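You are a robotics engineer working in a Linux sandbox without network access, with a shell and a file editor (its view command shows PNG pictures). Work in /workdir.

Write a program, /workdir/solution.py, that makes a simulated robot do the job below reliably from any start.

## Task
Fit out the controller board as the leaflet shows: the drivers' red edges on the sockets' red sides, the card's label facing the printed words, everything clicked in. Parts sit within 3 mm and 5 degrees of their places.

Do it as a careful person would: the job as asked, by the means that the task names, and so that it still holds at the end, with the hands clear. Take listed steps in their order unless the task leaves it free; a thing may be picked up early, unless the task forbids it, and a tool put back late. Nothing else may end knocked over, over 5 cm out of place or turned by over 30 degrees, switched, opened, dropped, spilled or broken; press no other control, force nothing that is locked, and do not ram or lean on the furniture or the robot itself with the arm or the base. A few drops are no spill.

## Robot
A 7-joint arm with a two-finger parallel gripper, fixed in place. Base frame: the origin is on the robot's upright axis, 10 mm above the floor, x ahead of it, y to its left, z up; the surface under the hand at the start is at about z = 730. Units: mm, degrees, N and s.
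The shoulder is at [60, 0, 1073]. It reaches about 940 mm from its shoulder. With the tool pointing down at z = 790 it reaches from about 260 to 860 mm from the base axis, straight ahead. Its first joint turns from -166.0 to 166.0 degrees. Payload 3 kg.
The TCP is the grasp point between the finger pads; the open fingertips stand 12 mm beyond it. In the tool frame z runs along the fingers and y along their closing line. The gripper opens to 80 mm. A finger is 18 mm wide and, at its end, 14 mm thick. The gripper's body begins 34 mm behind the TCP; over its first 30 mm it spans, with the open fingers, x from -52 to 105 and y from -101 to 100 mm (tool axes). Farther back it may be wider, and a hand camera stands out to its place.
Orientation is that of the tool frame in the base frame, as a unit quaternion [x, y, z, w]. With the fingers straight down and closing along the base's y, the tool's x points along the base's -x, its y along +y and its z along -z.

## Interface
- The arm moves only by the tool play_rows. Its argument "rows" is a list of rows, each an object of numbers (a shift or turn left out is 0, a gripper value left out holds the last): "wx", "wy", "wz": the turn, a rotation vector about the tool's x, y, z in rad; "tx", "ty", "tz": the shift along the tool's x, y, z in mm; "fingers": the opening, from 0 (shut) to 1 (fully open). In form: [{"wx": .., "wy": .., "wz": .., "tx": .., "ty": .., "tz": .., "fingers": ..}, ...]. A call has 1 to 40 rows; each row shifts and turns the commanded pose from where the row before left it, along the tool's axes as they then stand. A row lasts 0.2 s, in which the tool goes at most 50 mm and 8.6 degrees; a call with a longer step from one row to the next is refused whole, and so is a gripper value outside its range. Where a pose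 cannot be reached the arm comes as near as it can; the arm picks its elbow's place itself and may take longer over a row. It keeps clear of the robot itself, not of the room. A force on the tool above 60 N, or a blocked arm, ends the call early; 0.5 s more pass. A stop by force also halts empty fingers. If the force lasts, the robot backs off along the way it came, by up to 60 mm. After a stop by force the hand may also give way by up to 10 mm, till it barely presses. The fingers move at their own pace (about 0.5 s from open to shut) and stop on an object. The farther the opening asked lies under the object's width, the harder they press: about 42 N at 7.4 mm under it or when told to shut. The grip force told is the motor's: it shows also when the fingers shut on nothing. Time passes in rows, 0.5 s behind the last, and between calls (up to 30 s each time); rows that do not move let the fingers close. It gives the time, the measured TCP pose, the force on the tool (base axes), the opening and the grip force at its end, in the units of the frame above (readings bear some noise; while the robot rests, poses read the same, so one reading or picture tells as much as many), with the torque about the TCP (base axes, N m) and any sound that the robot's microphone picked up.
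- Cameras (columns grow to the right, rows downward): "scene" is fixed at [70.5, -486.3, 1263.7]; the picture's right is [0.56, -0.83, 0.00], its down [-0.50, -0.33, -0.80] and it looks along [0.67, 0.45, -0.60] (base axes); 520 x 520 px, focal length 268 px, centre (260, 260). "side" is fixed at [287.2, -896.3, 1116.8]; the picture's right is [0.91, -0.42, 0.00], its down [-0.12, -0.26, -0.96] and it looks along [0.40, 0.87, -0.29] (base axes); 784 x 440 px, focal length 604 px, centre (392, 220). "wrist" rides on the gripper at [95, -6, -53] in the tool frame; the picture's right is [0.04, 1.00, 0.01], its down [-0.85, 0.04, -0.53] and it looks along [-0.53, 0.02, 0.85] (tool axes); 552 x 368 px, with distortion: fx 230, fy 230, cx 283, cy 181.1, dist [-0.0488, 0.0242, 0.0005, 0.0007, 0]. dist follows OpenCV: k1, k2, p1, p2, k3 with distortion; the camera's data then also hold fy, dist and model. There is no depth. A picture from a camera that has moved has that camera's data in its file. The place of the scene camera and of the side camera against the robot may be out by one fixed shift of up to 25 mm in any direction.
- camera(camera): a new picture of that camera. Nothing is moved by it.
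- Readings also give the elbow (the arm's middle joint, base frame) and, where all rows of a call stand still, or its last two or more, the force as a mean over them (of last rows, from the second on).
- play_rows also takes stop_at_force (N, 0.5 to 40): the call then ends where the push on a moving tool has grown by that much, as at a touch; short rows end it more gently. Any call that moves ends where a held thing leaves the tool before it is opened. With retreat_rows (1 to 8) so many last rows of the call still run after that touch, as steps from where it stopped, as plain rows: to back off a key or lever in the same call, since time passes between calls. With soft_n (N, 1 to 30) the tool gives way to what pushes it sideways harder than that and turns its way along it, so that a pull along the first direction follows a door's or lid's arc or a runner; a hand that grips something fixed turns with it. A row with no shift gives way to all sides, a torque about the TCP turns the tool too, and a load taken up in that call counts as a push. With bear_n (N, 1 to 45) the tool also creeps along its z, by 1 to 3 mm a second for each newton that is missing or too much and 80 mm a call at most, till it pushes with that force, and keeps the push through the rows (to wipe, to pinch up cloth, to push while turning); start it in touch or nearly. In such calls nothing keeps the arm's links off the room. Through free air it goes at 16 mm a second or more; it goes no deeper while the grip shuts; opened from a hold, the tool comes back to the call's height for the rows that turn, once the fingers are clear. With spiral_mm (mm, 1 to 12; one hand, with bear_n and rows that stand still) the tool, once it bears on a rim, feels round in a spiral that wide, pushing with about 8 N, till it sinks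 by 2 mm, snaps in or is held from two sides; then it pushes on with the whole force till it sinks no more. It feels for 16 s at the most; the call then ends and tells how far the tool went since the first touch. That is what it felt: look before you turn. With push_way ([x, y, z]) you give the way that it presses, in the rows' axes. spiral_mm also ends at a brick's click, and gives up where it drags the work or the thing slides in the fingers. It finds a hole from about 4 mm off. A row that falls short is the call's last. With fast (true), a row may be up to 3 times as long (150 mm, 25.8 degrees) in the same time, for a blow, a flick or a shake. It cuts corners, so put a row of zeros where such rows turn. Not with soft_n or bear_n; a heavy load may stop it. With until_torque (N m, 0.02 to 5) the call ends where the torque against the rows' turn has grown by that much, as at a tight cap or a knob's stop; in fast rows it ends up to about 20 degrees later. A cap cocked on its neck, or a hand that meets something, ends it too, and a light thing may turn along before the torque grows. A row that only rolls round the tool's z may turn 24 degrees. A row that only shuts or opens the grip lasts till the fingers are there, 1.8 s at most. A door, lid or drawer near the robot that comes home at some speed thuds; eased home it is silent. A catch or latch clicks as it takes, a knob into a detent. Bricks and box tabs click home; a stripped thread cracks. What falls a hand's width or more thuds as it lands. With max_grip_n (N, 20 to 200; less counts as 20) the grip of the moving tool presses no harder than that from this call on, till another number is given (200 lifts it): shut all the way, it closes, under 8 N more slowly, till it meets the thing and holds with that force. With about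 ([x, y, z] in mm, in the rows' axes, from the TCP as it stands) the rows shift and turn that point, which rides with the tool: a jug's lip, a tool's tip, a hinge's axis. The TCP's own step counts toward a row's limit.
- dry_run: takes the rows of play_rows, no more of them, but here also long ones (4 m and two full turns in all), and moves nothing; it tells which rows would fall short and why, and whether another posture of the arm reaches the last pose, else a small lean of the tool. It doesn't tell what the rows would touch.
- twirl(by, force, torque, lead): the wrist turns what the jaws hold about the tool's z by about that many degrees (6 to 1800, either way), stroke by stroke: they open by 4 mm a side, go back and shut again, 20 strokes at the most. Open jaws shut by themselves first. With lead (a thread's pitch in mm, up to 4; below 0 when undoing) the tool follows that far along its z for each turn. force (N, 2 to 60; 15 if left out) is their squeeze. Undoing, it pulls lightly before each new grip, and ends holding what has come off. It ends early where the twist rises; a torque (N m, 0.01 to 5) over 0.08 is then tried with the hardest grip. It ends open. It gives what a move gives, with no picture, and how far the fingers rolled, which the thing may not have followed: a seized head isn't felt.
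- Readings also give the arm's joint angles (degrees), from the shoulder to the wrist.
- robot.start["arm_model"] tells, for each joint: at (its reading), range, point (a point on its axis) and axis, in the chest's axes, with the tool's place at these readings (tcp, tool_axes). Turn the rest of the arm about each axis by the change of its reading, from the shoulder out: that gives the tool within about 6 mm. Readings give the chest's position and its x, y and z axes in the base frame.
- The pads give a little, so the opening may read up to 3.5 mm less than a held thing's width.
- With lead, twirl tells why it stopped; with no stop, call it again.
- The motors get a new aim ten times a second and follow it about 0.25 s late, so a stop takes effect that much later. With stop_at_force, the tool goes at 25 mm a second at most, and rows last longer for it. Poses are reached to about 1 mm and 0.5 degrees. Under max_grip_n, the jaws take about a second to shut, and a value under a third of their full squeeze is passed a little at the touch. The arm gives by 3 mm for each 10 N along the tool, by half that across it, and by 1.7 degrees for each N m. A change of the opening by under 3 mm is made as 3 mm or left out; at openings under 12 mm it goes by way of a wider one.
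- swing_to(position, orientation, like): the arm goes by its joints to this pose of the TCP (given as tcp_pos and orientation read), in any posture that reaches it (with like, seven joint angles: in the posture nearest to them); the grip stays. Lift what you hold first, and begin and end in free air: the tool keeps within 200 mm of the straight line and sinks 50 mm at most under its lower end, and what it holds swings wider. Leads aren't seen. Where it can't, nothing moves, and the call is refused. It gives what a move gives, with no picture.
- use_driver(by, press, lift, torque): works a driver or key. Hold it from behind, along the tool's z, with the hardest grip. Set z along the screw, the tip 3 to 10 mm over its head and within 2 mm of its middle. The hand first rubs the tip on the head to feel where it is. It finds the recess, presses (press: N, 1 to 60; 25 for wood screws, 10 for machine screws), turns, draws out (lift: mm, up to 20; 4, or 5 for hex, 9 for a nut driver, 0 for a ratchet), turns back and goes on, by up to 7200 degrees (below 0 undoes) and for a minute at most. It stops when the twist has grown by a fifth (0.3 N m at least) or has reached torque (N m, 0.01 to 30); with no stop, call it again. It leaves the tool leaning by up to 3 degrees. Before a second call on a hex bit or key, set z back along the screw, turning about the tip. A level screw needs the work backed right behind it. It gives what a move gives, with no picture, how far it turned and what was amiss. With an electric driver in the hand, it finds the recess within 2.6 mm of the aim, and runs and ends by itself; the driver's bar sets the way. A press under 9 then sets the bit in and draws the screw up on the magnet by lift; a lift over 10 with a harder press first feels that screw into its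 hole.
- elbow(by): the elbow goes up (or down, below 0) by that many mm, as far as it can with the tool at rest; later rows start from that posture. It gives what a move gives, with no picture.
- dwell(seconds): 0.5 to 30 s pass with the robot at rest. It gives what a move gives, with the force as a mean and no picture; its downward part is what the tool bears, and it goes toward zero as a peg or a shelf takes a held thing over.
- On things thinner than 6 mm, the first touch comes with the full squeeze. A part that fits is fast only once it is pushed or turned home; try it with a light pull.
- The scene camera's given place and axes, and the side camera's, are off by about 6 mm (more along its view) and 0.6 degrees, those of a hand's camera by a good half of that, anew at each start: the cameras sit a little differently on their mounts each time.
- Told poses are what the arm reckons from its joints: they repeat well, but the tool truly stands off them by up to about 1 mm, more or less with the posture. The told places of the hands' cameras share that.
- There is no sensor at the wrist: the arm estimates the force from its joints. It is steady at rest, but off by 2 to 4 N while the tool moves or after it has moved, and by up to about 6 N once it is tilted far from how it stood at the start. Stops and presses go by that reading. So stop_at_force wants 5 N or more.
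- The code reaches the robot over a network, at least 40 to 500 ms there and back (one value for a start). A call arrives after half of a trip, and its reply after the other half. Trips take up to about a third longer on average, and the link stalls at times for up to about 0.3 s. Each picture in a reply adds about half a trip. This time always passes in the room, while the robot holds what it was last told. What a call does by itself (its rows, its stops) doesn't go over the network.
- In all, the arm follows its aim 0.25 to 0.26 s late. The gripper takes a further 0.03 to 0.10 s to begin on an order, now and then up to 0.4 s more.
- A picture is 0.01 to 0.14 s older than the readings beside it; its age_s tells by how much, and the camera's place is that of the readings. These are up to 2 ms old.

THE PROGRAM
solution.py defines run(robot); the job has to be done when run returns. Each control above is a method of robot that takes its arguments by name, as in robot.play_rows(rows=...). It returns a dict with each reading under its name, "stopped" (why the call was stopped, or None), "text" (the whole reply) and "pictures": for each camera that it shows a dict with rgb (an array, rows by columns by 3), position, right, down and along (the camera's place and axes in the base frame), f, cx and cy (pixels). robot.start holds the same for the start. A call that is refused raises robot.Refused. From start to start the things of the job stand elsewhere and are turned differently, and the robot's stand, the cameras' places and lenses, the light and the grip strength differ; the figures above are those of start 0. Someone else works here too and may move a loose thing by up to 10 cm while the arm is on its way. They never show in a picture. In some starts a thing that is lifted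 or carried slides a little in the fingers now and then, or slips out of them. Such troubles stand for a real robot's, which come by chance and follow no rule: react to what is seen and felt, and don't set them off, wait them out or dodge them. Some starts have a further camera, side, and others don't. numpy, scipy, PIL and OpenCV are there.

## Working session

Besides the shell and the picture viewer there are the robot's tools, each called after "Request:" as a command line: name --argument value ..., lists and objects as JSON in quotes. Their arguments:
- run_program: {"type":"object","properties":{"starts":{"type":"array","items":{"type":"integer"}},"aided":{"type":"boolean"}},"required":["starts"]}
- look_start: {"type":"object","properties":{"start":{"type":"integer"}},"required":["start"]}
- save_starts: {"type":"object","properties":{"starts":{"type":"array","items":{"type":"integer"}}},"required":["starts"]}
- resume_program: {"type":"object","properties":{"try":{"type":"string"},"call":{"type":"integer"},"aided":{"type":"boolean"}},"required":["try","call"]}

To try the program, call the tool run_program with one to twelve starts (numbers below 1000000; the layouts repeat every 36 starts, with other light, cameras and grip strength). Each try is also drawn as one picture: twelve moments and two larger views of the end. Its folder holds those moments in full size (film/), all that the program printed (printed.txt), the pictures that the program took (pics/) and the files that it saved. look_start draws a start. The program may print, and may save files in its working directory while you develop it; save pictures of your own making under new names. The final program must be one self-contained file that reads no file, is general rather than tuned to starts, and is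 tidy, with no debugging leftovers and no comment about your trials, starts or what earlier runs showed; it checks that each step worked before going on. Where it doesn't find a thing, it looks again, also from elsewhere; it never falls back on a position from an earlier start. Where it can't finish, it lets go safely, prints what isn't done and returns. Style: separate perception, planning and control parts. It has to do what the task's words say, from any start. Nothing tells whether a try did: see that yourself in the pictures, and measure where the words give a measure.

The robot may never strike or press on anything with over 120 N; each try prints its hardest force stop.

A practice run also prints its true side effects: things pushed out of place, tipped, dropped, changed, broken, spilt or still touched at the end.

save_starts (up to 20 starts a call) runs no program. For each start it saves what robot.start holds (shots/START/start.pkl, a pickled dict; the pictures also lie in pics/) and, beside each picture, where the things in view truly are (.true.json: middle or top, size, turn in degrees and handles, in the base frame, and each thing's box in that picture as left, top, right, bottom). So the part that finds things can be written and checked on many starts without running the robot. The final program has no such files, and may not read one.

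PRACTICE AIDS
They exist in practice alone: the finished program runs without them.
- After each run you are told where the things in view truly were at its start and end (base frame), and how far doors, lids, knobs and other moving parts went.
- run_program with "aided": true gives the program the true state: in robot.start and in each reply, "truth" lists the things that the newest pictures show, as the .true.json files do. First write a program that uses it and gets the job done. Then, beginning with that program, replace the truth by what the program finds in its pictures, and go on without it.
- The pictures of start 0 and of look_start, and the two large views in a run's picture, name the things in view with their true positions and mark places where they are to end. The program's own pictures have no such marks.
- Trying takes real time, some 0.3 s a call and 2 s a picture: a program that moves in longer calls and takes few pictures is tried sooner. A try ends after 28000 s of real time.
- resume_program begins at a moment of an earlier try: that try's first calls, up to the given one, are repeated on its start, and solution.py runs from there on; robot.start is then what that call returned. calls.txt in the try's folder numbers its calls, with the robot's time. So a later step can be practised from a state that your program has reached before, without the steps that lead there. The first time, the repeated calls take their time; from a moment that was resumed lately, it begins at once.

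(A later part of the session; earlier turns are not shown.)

View /tmp/a.png

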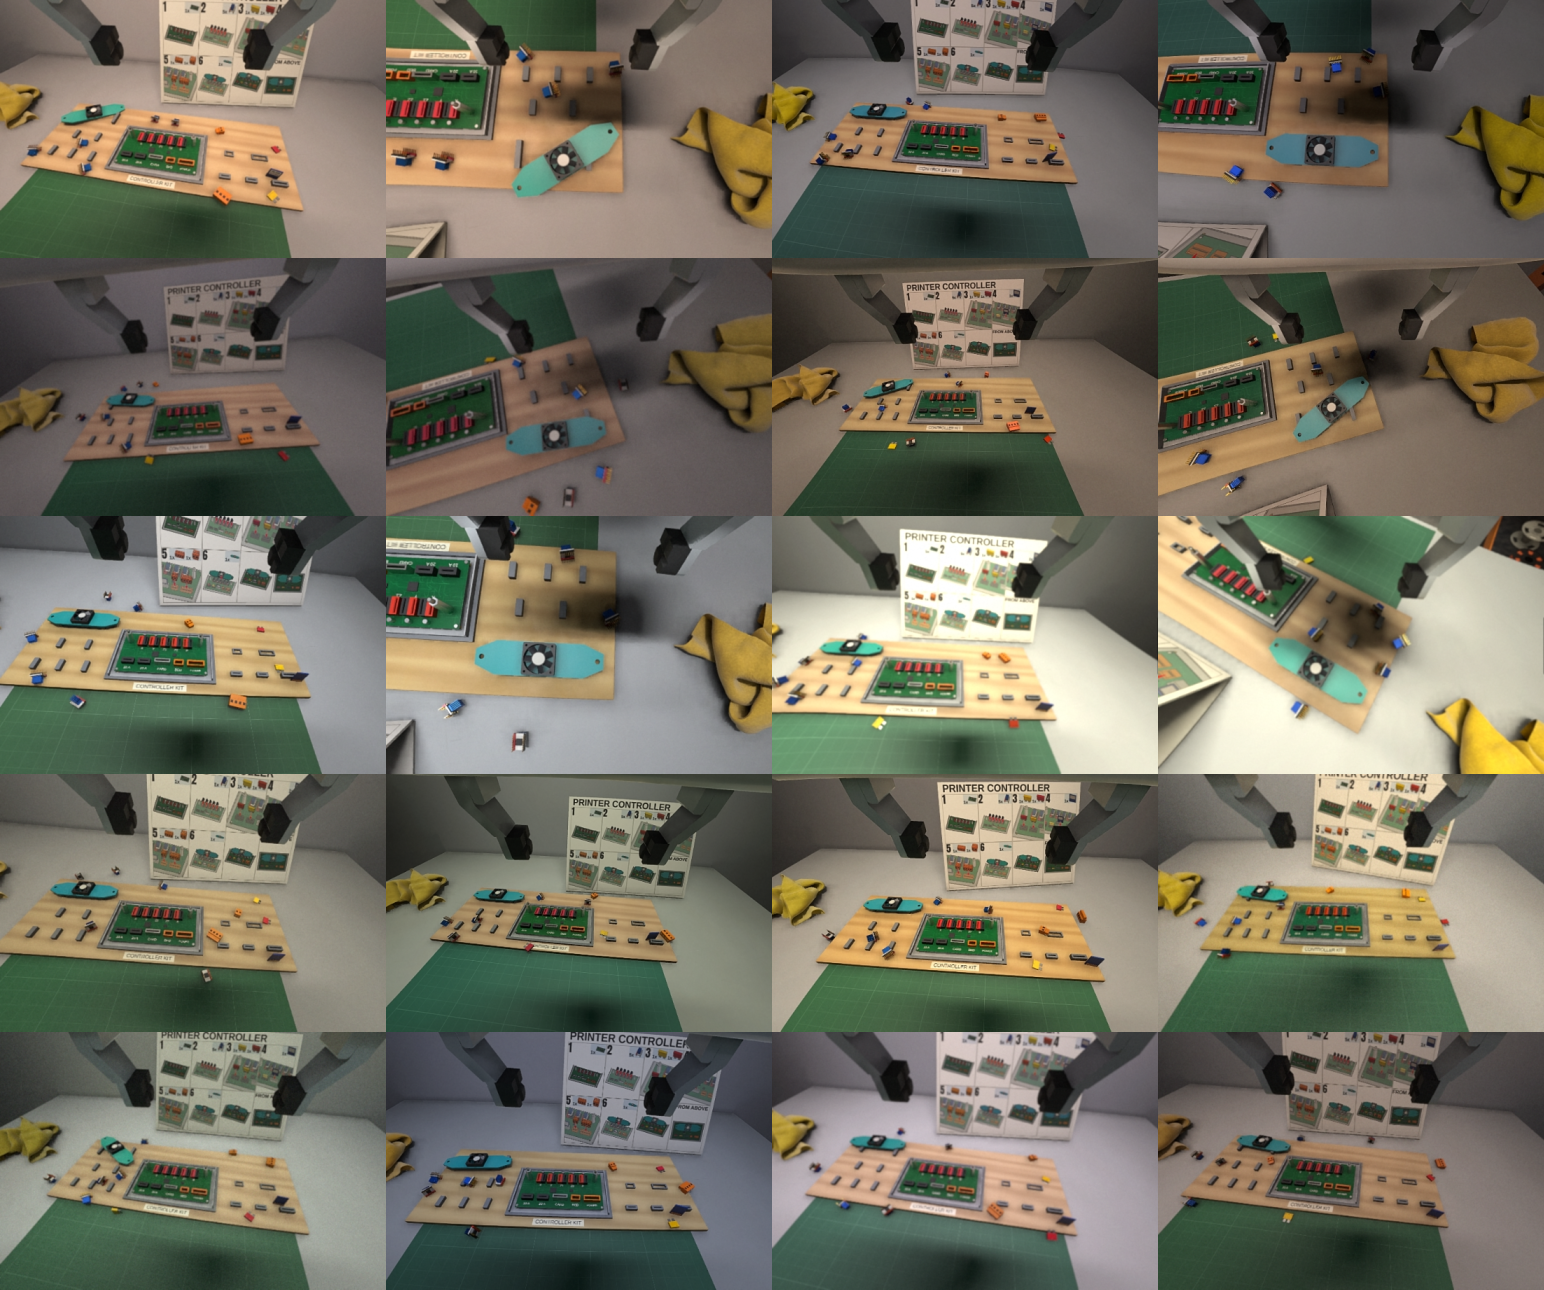

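View /tmp/b.png

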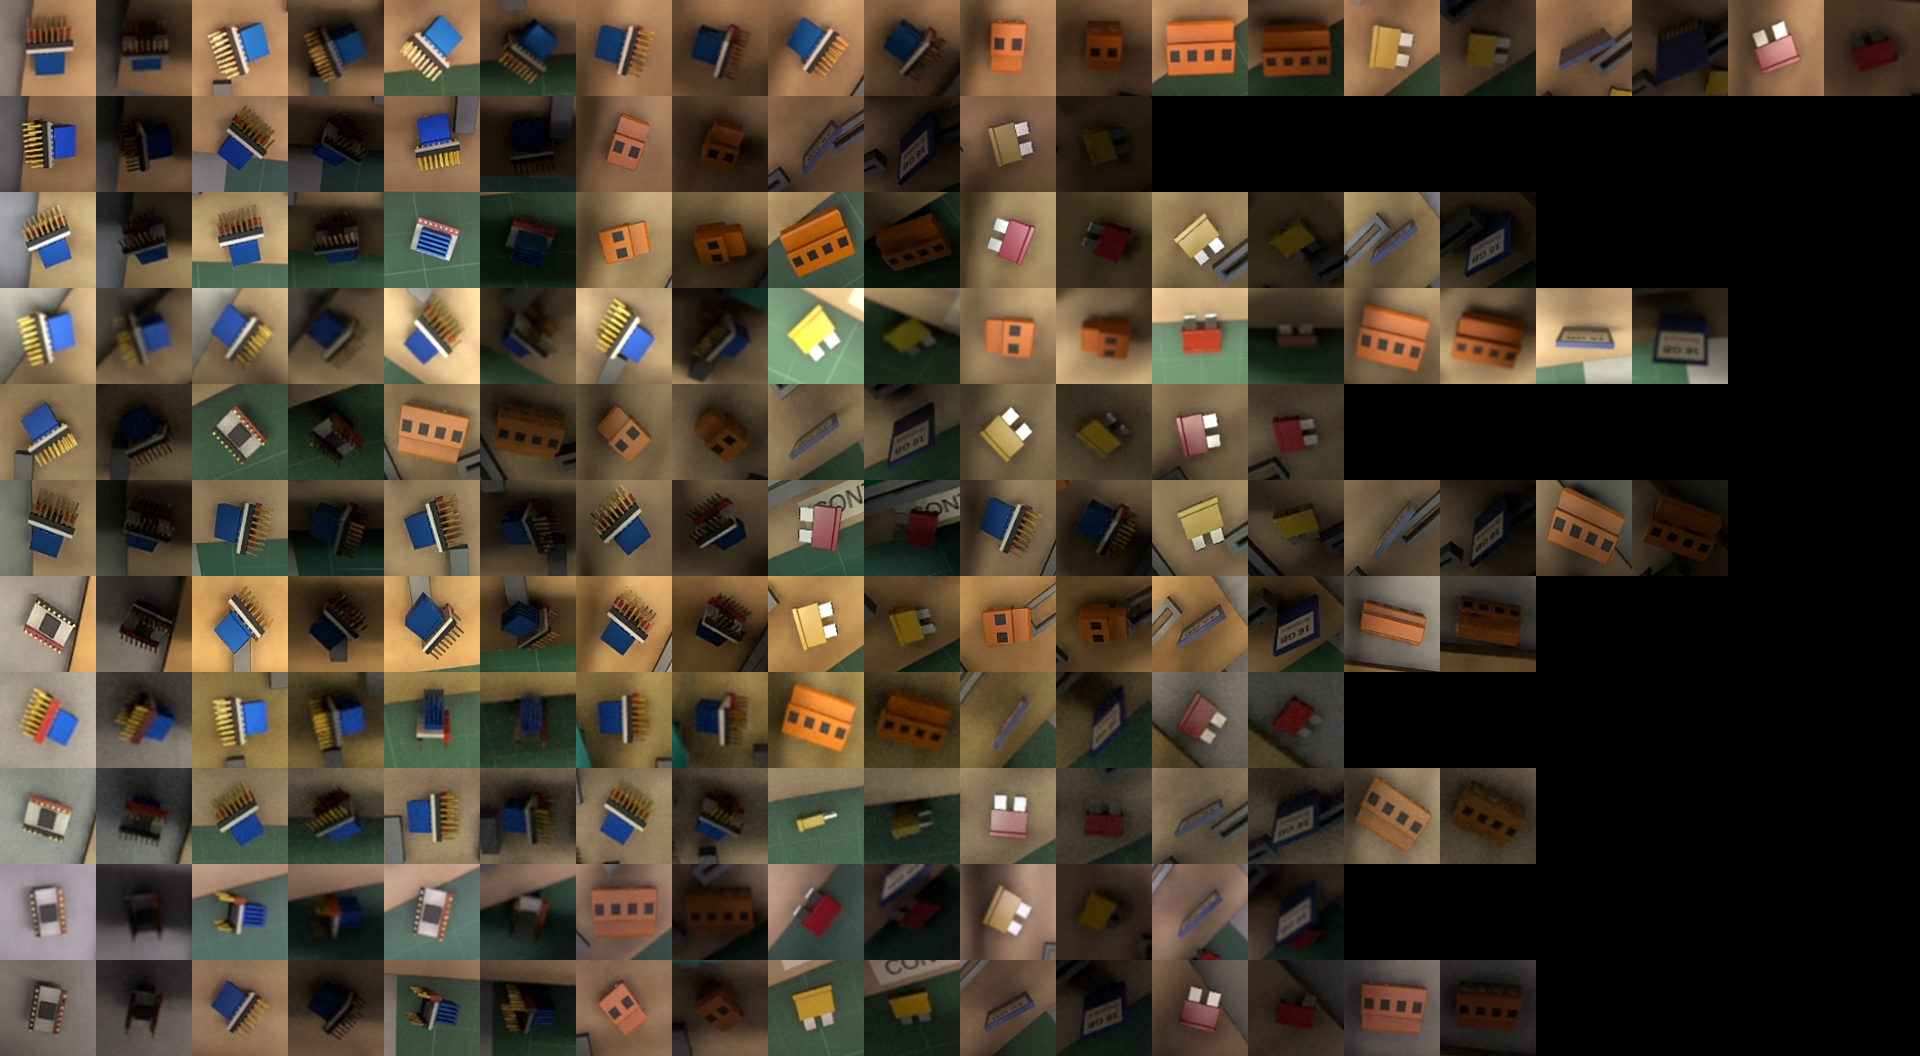

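```bash
cd /workdir && ls && wc -l src/*.py dev/*.py && cat src/00_head.py src/10_drawings.py
```

```text
dev
pics
runs
shots
solution.py
src
start0
  120 src/00_head.py
  120 src/10_drawings.py
  237 src/20_views.py
   77 src/40_arm_model.py
   60 src/60_arm.py
   65 dev/base0.py
   42 dev/base1.py
   52 dev/collect.py
    7 dev/exp2.py
  191 dev/exp_mech.py
   40 dev/fit_board.py
   37 dev/fit_parts.py
   43 dev/fit_parts2.py
   81 dev/geo.py
   18 dev/lib.py
   22 dev/mont.py
    8 dev/t1.py
   19 dev/truths.py
 1239 total
"""Fit out the printer controller board: five drivers, two fuses, the card, two plugs, the fan.

The file has five parts: geometry, the kit's drawings, perception, planning and control.
Lengths are mm, angles degrees; poses are 4 x 4 matrices in the base frame unless named otherwise.
"""
import itertools

import cv2
import numpy as np
from scipy import ndimage
from scipy.spatial import ConvexHull, cKDTree
from scipy.spatial.transform import Rotation

# ======================================================================================
# Geometry
# ======================================================================================

EX, EY, EZ = np.eye(3)


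def unit(v):
    v = np.asarray(v, float)
    return v / np.maximum(np.linalg.norm(v, axis=-1, keepdims=True), 1e-12)


def pose(rot=None, at=(0, 0, 0)):
    T = np.eye(4)
    if rot is not None:
        T[:3, :3] = rot
    T[:3, 3] = at
    return T


def shift(*at):
    return pose(at=at if len(at) == 3 else at[0])


def turn(axis, degrees):
    return pose(cv2.Rodrigues(unit(axis) * np.radians(degrees))[0])


def twist(step):
    """The pose of a small step: three shifts and a rotation vector (rad)."""
    return pose(cv2.Rodrigues(np.array(step[3:6], float))[0], step[:3])


def inverse(T):
    return pose(T[:3, :3].T, -T[:3, :3].T @ T[:3, 3])


def apply(T, points):
    return np.asarray(points, float) @ T[:3, :3].T + T[:3, 3]


def rotvec(rot):
    return Rotation.from_matrix(rot[:3, :3]).as_rotvec()


def gap(A, B):
    """Distance and angle between two poses."""
    cos = (np.trace(A[:3, :3].T @ B[:3, :3]) - 1) / 2
    return np.linalg.norm(A[:3, 3] - B[:3, 3]), np.degrees(np.arccos(np.clip(cos, -1, 1)))


def angle(a, b):
    return np.degrees(np.arccos(np.clip(unit(a) @ unit(b), -1, 1)))


def heading(v):
    return np.degrees(np.arctan2(v[1], v[0]))


def wrap(degrees):
    return (degrees + 180) % 360 - 180


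def box(size, z, x=0.0, y=0.0):
    """An axis-parallel box as [low corner, high corner], from its footprint and its z range."""
    return np.array([[x - size[0] / 2, y - size[1] / 2, z[0]], [x + size[0] / 2, y + size[1] / 2, z[1]]], float)


def corners(b):
    return np.array(list(itertools.product(*np.transpose(b))))


def blocked(origins, ways, boxes, shrink=0.08):
    """Which rays run into one of the boxes."""
    hit = np.zeros(np.broadcast_shapes(np.shape(origins), np.shape(ways))[:-1], bool)
    slope = 1 / np.where(np.abs(ways) < 1e-9, 1e-9, ways)
    for low, high in boxes:
        a, b = (low + shrink - origins) * slope, (high - shrink - origins) * slope
        hit |= np.maximum(a, b).min(-1) > np.maximum(np.minimum(a, b).max(-1), 0)
    return hit


def box_distance(points, boxes):
    """Signed distance of each point to the nearest of the boxes."""
    boxes = np.asarray(boxes)
    d = np.abs(points[..., None, :] - boxes.mean(1)) - (boxes[:, 1] - boxes[:, 0]) / 2
    return (np.linalg.norm(np.maximum(d, 0), axis=-1) + np.minimum(d.max(-1), 0)).min(-1)


def loop(points):
    points = np.asarray(points, float)
    return list(zip(points, np.roll(points, -1, 0)))


def rim(size, z, x=0.0, y=0.0):
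    return loop([(x + a * size[0] / 2, y + b * size[1] / 2, z) for a, b in ((-1, -1), (1, -1), (1, 1), (-1, 1))])


def circle(radius, z, x=0.0, y=0.0, sides=12):
    a = np.arange(sides) * 2 * np.pi / sides
    radius = radius / np.cos(np.pi / sides)
    return loop(np.c_[x + radius * np.cos(a), y + radius * np.sin(a), np.full(sides, z)])


def box_lines(b):
    return [(p, q) for p, q in itertools.combinations(corners(b), 2) if np.sum(p != q) == 1]



# ======================================================================================
# The kit's drawings, at nominal size; the true scale is measured.
# Kit frame: origin on the wood under the controller's middle, y away from the printed words.
# Part frames: z up and axes as the kit's when the part is seated.
# ======================================================================================

COLOURS = {
    "wood": (205, 163, 115), "table": (150, 150, 150), "mat": (55, 105, 72), "pcb": (22, 85, 42),
    "grey": (95, 95, 100), "black": (35, 35, 37), "steel": (170, 170, 170), "white": (215, 215, 210),
    "red": (185, 38, 42), "orange": (225, 110, 30), "yellow": (215, 170, 35), "gold": (190, 150, 65),
    "blue": (25, 85, 175), "navy": (25, 42, 100), "teal": (35, 150, 145),
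}

DRIVER_SOCKETS = [(x, 24) for x in (-48, -24, 0, 24, 48)]
FUSE_STANDS = [(150, -41, 7.9), (205, -41, 7.9)]
CARD_STAND = (262, -41, 0)


def draw_kit():
    """Blocks (material, box) and further lines of the wooden board with its holders."""
    blocks = [("wood", box((598, 219), (-9, 0), 0, 24))]
    blocks += [("grey", box((214, 130), (0, 4.9)))]
    blocks += [("grey", box((9.5, 23.8), (0, 7.7), x, y))
               for x, y in ((-250, -41), (-200, -41), (-150, -41), (-225, 14), (-165, 14))]
    blocks += [("grey", box((7.9, 39.8), (0, 9.7), x, 84)) for x in (-250, -150)]
    holders = [((24, 10), (16.8, 2.2), z, x, y) for x, y, z in FUSE_STANDS]
    holders += [((32, 10), (26.2, 3.1), 9.8, *CARD_STAND[:2]),
                ((21.3, 14.3), (16.5, 9.5), 4.8, 160, 17), ((36.3, 14.3), (31.5, 9.5), 4.8, 230, 17)]
    blocks += [("grey", box(size, (0, z), x, y)) for size, _, z, x, y in holders]
    return blocks, [line for _, slot, z, x, y in holders for line in rim(slot, z, x, y)]


def draw_controller():
    blocks = [("pcb", box((179.8, 99.8), (4.9, 9.4))),
              ("black", box((13.8, 13.8), (9.4, 11), -18, -6)), ("black", box((7.6, 7.6), (9.4, 11), 22, -6))]
    lines = []
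    for x, y in DRIVER_SOCKETS:
        for side, material in ((-1, "red"), (1, "black")):
            blocks.append((material, box((9.9, 24.2), (9.4, 18), x + side * 4.95, y)))
            lines += rim((2.7, 20.6), 18, x + side * 6.35, y)
        blocks.append((None, box((6, 6), (9.4, 18), x, 43)))
    for material, size, slot, z, x in (("black", (24, 11), (16.1, 2.2), 18.4, -68),
                                       ("black", (24, 11), (16.1, 2.2), 18.4, -36),
                                       ("steel", (30.2, 8.3), (26.1, 4.2), 22.5, 0),
                                       ("orange", (19.2, 12.3), (14.2, 7.3), 18.4, 32),
                                       ("orange", (34.2, 12.3), (29.2, 7.3), 18.4, 66)):
        blocks.append((material, box(size, (9.4, z), x, -28)))
        lines += rim(slot, z, x, -28)
    for side in (-1, 1):
        blocks += [(None, box((11, 11), (9.4, 39.5), side * 74, 24)), (None, box((5, 5), (39.5, 47), side * 74, 24)),
                   (None, box((2, 116), (4.9, 14), side * 99))]
    return blocks, lines


def draw_driver():
    blocks = [("white", box((15.2, 20.3), (0, 1.6))), ("blue", box((9, 14), (1.6, 14.5))),
              ("red", box((2, 20.3), (1.6, 1.7), -6.6))]
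    for x, material in ((-6.35, "red"), (6.35, "black")):
        blocks += [(material, box((2.5, 20.3), (-2.5, 0), x)), ("gold", box((0.7, 18.4), (-8.5, -2.5), x))]
    return blocks, []


def draw_fuse(colour):
    blocks = [(colour, box((17.8, 4.2), (0, 10.3))), (colour, box((19, 5), (10.3, 12.3)))]
    return blocks + [("steel", box((5.2, 0.8), (-6.4, 0), x)) for x in (-4.6, 4.6)], []


def draw_card():
    return [("navy", box((24, 2.1), (0, 32))), ("white", box((20, 0.1), (13.6, 30), 0, -1.1))], []


def draw_plug(ways):
    blocks = [("orange", box((7.5 * ways, 12.6), (0, 13.8))), ("orange", box((7.5 * ways - 1, 6.9), (-8, 0)))]
    for x in 7.5 * (np.arange(ways) - (ways - 1) / 2):
        blocks += [("black", box((4.4, 0.1), (2.9, 7.9), x, -6.35)), ("steel", box((4, 4), (13.8, 13.9), x))]
    return blocks, []


def draw_fan():
    blocks = [("black", box((40, 40), (0, 10))), ("steel", box((14, 14), (10, 10.1))), ("teal", box((112, 44), (-4, 0)))]
    blocks += [("teal", box((6.5, 41 - 6 * i), (-4, 0), side * (59.25 + 6.5 * i))) for side in (-1, 1) for i in range(4)]
    half = np.array([(82, -10), (82, 10), (56, 22), (-56, 22)])
    lines = [line for z in (-4, 0) for line in loop([(x, y, z) for x, y in (*half, *-half)])]
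    return blocks, lines + box_lines(blocks[0][1]) + circle(3, 0, -74) + circle(3, 0, 74) + circle(7.8, 10.1, sides=24)


def face_grid(b, step, with_rims):
    """Points, normals and areas on the six faces of a box."""
    counts = np.maximum(np.ceil((b[1] - b[0]) / step), 1).astype(int)
    cell = (b[1] - b[0]) / counts
    ticks = [b[0, k] + cell[k] * (np.arange(n + 1) if with_rims else np.arange(n) + 0.5) for k, n in enumerate(counts)]
    for k, side in itertools.product(range(3), range(2)):
        points = np.stack(np.meshgrid(*[[b[side, k]] if j == k else ticks[j] for j in range(3)]), -1).reshape(-1, 3)
        yield points, np.eye(3)[k] * (2 * side - 1), cell.prod() / cell[k]


class Shape:
    """A drawing at its true scale, as boxes, as points on its edges and as points on its skin."""

    def __init__(self, drawing, scale, edge_step=1.0, block_edges=True):
        blocks, lines = drawing
        self.materials = [material for material, _ in blocks]
        self.boxes = np.array([b for _, b in blocks]) * scale
        self.corners = np.vstack([corners(b) for b in self.boxes])
        self.middle = (self.corners.min(0) + self.corners.max(0)) / 2
        self.radius = np.linalg.norm(self.corners - self.middle, axis=1).max()
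        if block_edges:
            lines = lines + [line for material, b in blocks if material not in (None, "gold") for line in box_lines(b)]
        edges = []
        for a, b in lines:
            length = np.linalg.norm(b - a)
            count = max(1, int((length - 1.5) / edge_step)) if length > 0.9 else 0
            edges += [(*scale * (a + (b - a) * (i + 1) / (count + 1)), *unit(b - a)) for i in range(count)]
        edges = np.unique(np.round(edges, 3), axis=0)
        self.edge_points, self.edge_ways = edges[:, :3], edges[:, 3:]

    def cloud(self, step, boxes=slice(None)):
        return np.vstack([points for b in self.boxes[boxes] for points, _, _ in face_grid(b, step, True)])
```

```bash
cd /workdir && cat src/20_views.py
```

```text
# ======================================================================================
# Perception: pictures, edge fits and the kit
# ======================================================================================

def finger_boxes(opening):
    """The two fingers in the tool frame."""
    steps = (((-4, 12), 0, 14.5), ((-10, -4), 6, 20), ((-16, -10), 9, 24), ((-34, -16), 10, 27))
    return np.array([box((18, far - near), z, 0, side * (opening + near + far) / 2)
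                     for side in (-1, 1) for z, near, far in steps])


class View:
    """One picture with its camera; tool and opening are given for the wrist camera."""

    def __init__(self, picture, tool=None, opening=0.0, mount=np.eye(4)):
        self.rgb = cv2.GaussianBlur(np.asarray(picture["rgb"], np.float32), (0, 0), 0.6)
        self.size = np.array(self.rgb.shape[1::-1])
        axes = np.transpose([picture[name] for name in ("right", "down", "along")])
        self.told = pose(Rotation.from_matrix(axes).as_matrix(), picture["position"])
        self.focal = np.array([picture["f"], picture.get("fy", picture["f"])])
        self.centre = np.array([picture["cx"], picture["cy"]])
        self.dist = [float(k) for k in picture.get("dist", np.zeros(5))]
        self.tool, self.opening = tool, opening
        self.set_mount(mount)

    def set_mount(self, mount):
        self.pose = self.told @ mount
        self.eye = self.pose[:3, 3]
        self.clear = np.ones(self.rgb.shape[:2], bool)
        if self.tool is not None:
            self.clear = ~self.cover(self.tool, finger_boxes(self.opening), 0.8)
        self.clear[[0, 1, -2, -1]] = self.clear[:, [0, 1, -2, -1]] = False

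    def lens(self, q):
        """Pixels of points given in the camera's frame."""
        k1, k2, p1, p2, k3 = self.dist
        depth = np.maximum(q[..., 2], 1.0)
        x, y = q[..., 0] / depth, q[..., 1] / depth
        x, y = np.clip(x, -8, 8), np.clip(y, -8, 8)
        r = np.minimum(x * x + y * y, 3.5)
        bulge = 1 + r * (k1 + r * (k2 + r * k3))
        return np.stack([x * bulge + 2 * p1 * x * y + p2 * (r + 2 * x * x),
                         y * bulge + 2 * p2 * x * y + p1 * (r + 2 * y * y)], -1) * self.focal + self.centre

    def project(self, points):
        return self.lens(apply(inverse(self.pose), points))

    def pixel(self, uv):
        """Index (rows, columns) of the nearest pixels; points outside land on the picture's border."""
        uv = np.clip(np.rint(uv), 0, self.size - 1).astype(int)
        return uv[..., 1], uv[..., 0]

    def sees(self, points):
        return self.clear[self.pixel(self.project(points))]

    def cover(self, T, boxes, grow=0.0):
        """Mask of the pixels that the boxes cover."""
        mask = np.zeros(self.rgb.shape[:2], np.uint8)
        for b in boxes:
            q = apply(inverse(self.pose) @ T, corners(b + [[-grow], [grow]]))
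            if q[:, 2].min() > 5:
                cv2.fillConvexPoly(mask, cv2.convexHull(np.rint(self.lens(q) * 4).astype(np.int32)), 1, shift=2)
        return mask > 0

    def sample(self, uv, image=None, smooth=cv2.INTER_LINEAR):
        uv = uv.astype(np.float32)
        return cv2.remap(self.rgb if image is None else image, uv[..., 0], uv[..., 1], smooth,
                         borderMode=cv2.BORDER_REPLICATE)


class EdgeMatch:
    """Where the picture has an edge beside each visible edge point of a shape posed at T."""

    def __init__(self, view, shape, T, reach, others=(), masked=True):
        self.view = view
        world = apply(T, shape.edge_points)
        uv = view.project(world)
        keep = np.flatnonzero(view.clear[view.pixel(uv)] | (not masked))
        for place, boxes in ((T, shape.boxes), *others):
            local, eye = (apply(np.linalg.inv(place), p) for p in (world[keep], view.eye))
            keep = keep[~blocked(local, eye - local, boxes)]
        self.points, uv = shape.edge_points[keep], uv[keep]
        along = unit(view.project(apply(T, self.points + 0.1 * shape.edge_ways[keep])) - uv)
        self.across = along[:, ::-1] * [1, -1]
        self.found, self.weight = uv, np.zeros(len(uv))
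        if len(uv) > 2:
            offset, strength = self.search(uv, along, reach)
            self.found = uv + offset[:, None] * self.across
            self.weight = np.clip((strength - 1.5) / 8, 0, 1) * np.where(self.crowded(uv, along), 0.15, 1)

    def search(self, uv, along, reach):
        steps = np.arange(-reach - 1, reach + 1.01, 0.5)
        line = uv[:, None] + steps[:, None] * self.across[:, None]
        profile = np.mean([self.view.sample(line + side * along[:, None], smooth=cv2.INTER_CUBIC)
                           for side in (-1, 0, 1)], 0)
        slope = np.linalg.norm(profile[:, 2:] - profile[:, :-2], axis=-1)
        a, b, c, steps = slope[:, :-2], slope[:, 1:-1], slope[:, 2:], steps[2:-2]
        peaks = np.where((b >= a) & (b > c), b * np.exp(-1.5 * (steps / reach) ** 2), 0)
        best = np.arange(len(uv)), peaks.argmax(1)
        a, b, c = a[best], b[best], c[best]
        fine = np.clip(0.25 * (a - c) / np.minimum(a - 2 * b + c, -1e-6), -0.5, 0.5)
        return steps[best[1]] + fine, np.where(peaks[best] > 0, b, 0)

    def crowded(self, uv, along):
        """Points with another, parallel edge too near to tell the two apart."""
        i, j = cKDTree(uv).query_pairs(3.2, output_type="ndarray").T
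        apart = np.abs(((uv[i] - uv[j]) * self.across[i]).sum(1))
        near = (apart > 0.5) & (apart < 2.6) & (np.abs((along[i] * along[j]).sum(1)) > 0.95)
        return np.isin(np.arange(len(uv)), np.r_[i[near], j[near]])

    def error(self, in_camera):
        return ((self.view.lens(apply(in_camera, self.points)) - self.found) * self.across).sum(1)

    def share(self, T, within=0.8):
        """The share of the edge points that have an edge right at them."""
        on_edge = (np.abs(self.error(inverse(self.view.pose) @ T)) < within) & (self.weight > 0.02)
        return on_edge.sum() / max(len(on_edge), 20)


def adjust(matches, placing, x, sigma, softness, rounds=1):
    """Robust least squares on edge matches. placing(x) gives each match's pose in its camera; x ~ 0 +- sigma."""
    def errors(values):
        return np.concatenate([match.error(T) for match, T in zip(matches, placing(values))])

    weight, prior = np.concatenate([match.weight for match in matches]), np.asarray(sigma, float) ** -2
    for _ in range(rounds):
        error, step = errors(x), np.zeros(len(x))
        slopes = np.transpose([(errors(x + 1e-5 * d) - error) / 1e-5 for d in np.eye(len(x))])
        for _ in range(6):
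            w = weight / (1 + ((error + slopes @ step) / softness) ** 2)
            step = -np.linalg.solve(slopes.T @ (slopes * w[:, None]) + np.diag(prior), slopes.T @ (w * error) + prior * x)
        x = x + step
    return x


def fit_edges(views, shape, T, reaches, sigma, axes=np.eye(3), others=()):
    """Refine a pose on the pictures' edges; sigma is the doubt in mm and degrees along and about the given axes."""
    pivot = pose(axes, apply(T, shape.middle))
    sigma = np.maximum(np.r_[sigma[:3], np.radians(sigma[3:])], 1e-5)
    x = np.zeros(6)

    def moved(values):
        return pivot @ twist(values) @ inverse(pivot) @ T

    for reach in reaches:
        matches = [EdgeMatch(view, shape, moved(x), reach, others) for view in views]
        x = adjust(matches, lambda values: [inverse(view.pose) @ moved(values) for view in views], x, sigma, 0.25 * reach)
    return moved(x), np.mean([match.share(moved(x)) for match in matches])


def hues(rgb):
    """Two hue channels and a weak brightness channel; a colour cast only adds a constant to them."""
    level = np.log(np.asarray(rgb, np.float32) + 8)
    return np.stack([level[..., 0] - level[..., 1], level[..., 1] - level[..., 2], 0.3 * level.mean(-1)], -1)


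def floor_grid(half, cell):
    xs, ys = (cell * np.arange(-int(h / cell), int(h / cell) + 1) for h in half)
    return np.stack(np.broadcast_arrays(xs, ys[:, None], 0.0), -1)


def kit_from_above(half, cell):
    grid = floor_grid(half, cell)[..., :2]
    image = np.full(grid.shape[:2] + (3,), COLOURS["table"], np.float32)
    for material, b in [("mat", box((440, 200), (0, 0), -70, -180))] + draw_kit()[0] + draw_controller()[0]:
        if material:
            image[((grid >= b[0, :2]) & (grid <= b[1, :2])).all(-1)] = COLOURS[material]
    return cv2.GaussianBlur(hues(image), (0, 0), 0.8)


def match_kit(view, guess, half, leeway, cell, yaws, scales):
    """Slide a drawing of the kit over the picture as seen from above. Gives likeness, pose and scale."""
    templates = [kit_from_above(half, cell / scale) for scale in scales]
    grid = floor_grid(np.add(half, leeway), cell)
    best = (-1.0, guess, 1.0)
    for yaw in yaws:
        frame = guess @ turn(EZ, yaw)
        uv = view.project(apply(frame, grid))
        image, seen = hues(view.sample(uv)), view.clear[view.pixel(uv)]
        if seen.sum() < 100:
            continue
        image[~seen] = np.median(image[seen], axis=0)
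        image[::2, ::2] += 0.05
        for scale, template in zip(scales, templates):
            _, likeness, _, (u, v) = cv2.minMaxLoc(cv2.matchTemplate(image, template, cv2.TM_CCOEFF_NORMED))
            if likeness > best[0]:
                best = (likeness, frame @ shift(grid[v + template.shape[0] // 2, u + template.shape[1] // 2]), scale)
    return best


def spot_kit(view, around):
    """The kit's rough pose from one far picture, with its likeness."""
    return match_kit(view, shift(around), (340, 160), 650, 6, np.arange(0, 360, 6), [0.97])[:2]


def spot_controller(view, guess, scale, leeway):
    """The controller's pose and apparent scale in one near picture, with the share of its edges found."""
    lift = shift(0, 0, 13)
    _, T, scale = match_kit(view, guess @ lift, (125, 78), leeway, 1.5, np.arange(-8, 9, 2) * leeway / 60,
                            scale * (1 + np.arange(-5, 6) * leeway / 2400))
    shape = Shape(draw_controller(), scale, 2.5)
    T, share = fit_edges([view], shape, T @ inverse(lift), (6, 4, 3, 2, 1.5), (8, 8, 15, 0.3, 0.3, 3))
    return share, T, scale


def meeting_point(origins, ways):
    flat = np.eye(3) - unit(ways)[:, :, None] * unit(ways)[:, None]
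    return np.linalg.solve(flat.sum(0), np.einsum("nij,nj->i", flat, origins))


def calibrate(views, spots):
    """The controller's pose, the kit's scale and the wrist camera's true seat, from views all round."""
    nominal = Shape(draw_controller(), 1.0, 2.5)
    eyes = np.array([view.eye for view in views])
    start = pose(turn(EZ, heading(spots[0][1][:3, 0]))[:3, :3],
                 meeting_point(eyes, [T[:3, 3] for _, T, _ in spots] - eyes))

    def scaled(T, scale):
        return T @ np.diag([scale, scale, scale, 1])

    def unpack(x):
        return start @ twist([*x[:3], 0, 0, x[3]]), 1 + x[4], twist(x[5:11])

    def placing(x):
        T, scale, mount = unpack(x)
        return [inverse(view.told @ mount @ twist(wobble)) @ scaled(T, scale)
                for view, wobble in zip(views, x[11:].reshape(-1, 6))]

    sigma = [30, 30, 30, 0.1, 0.2] + [3] * 3 + [0.007] * 3 + ([0.1] * 3 + [0.0004] * 3) * len(views)
    matches = [EdgeMatch(view, nominal, scaled(T, scale), 1.5) for view, (_, T, scale) in zip(views, spots)]
    x = adjust(matches, placing, np.zeros(len(sigma)), sigma, 30, rounds=2)
    for reach in (2, 1.5):
        matches = [EdgeMatch(view, nominal, view.pose @ T, reach) for view, T in zip(views, placing(x))]
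        x = adjust(matches, placing, x, sigma, 0.25 * reach)
    return unpack(x)
```

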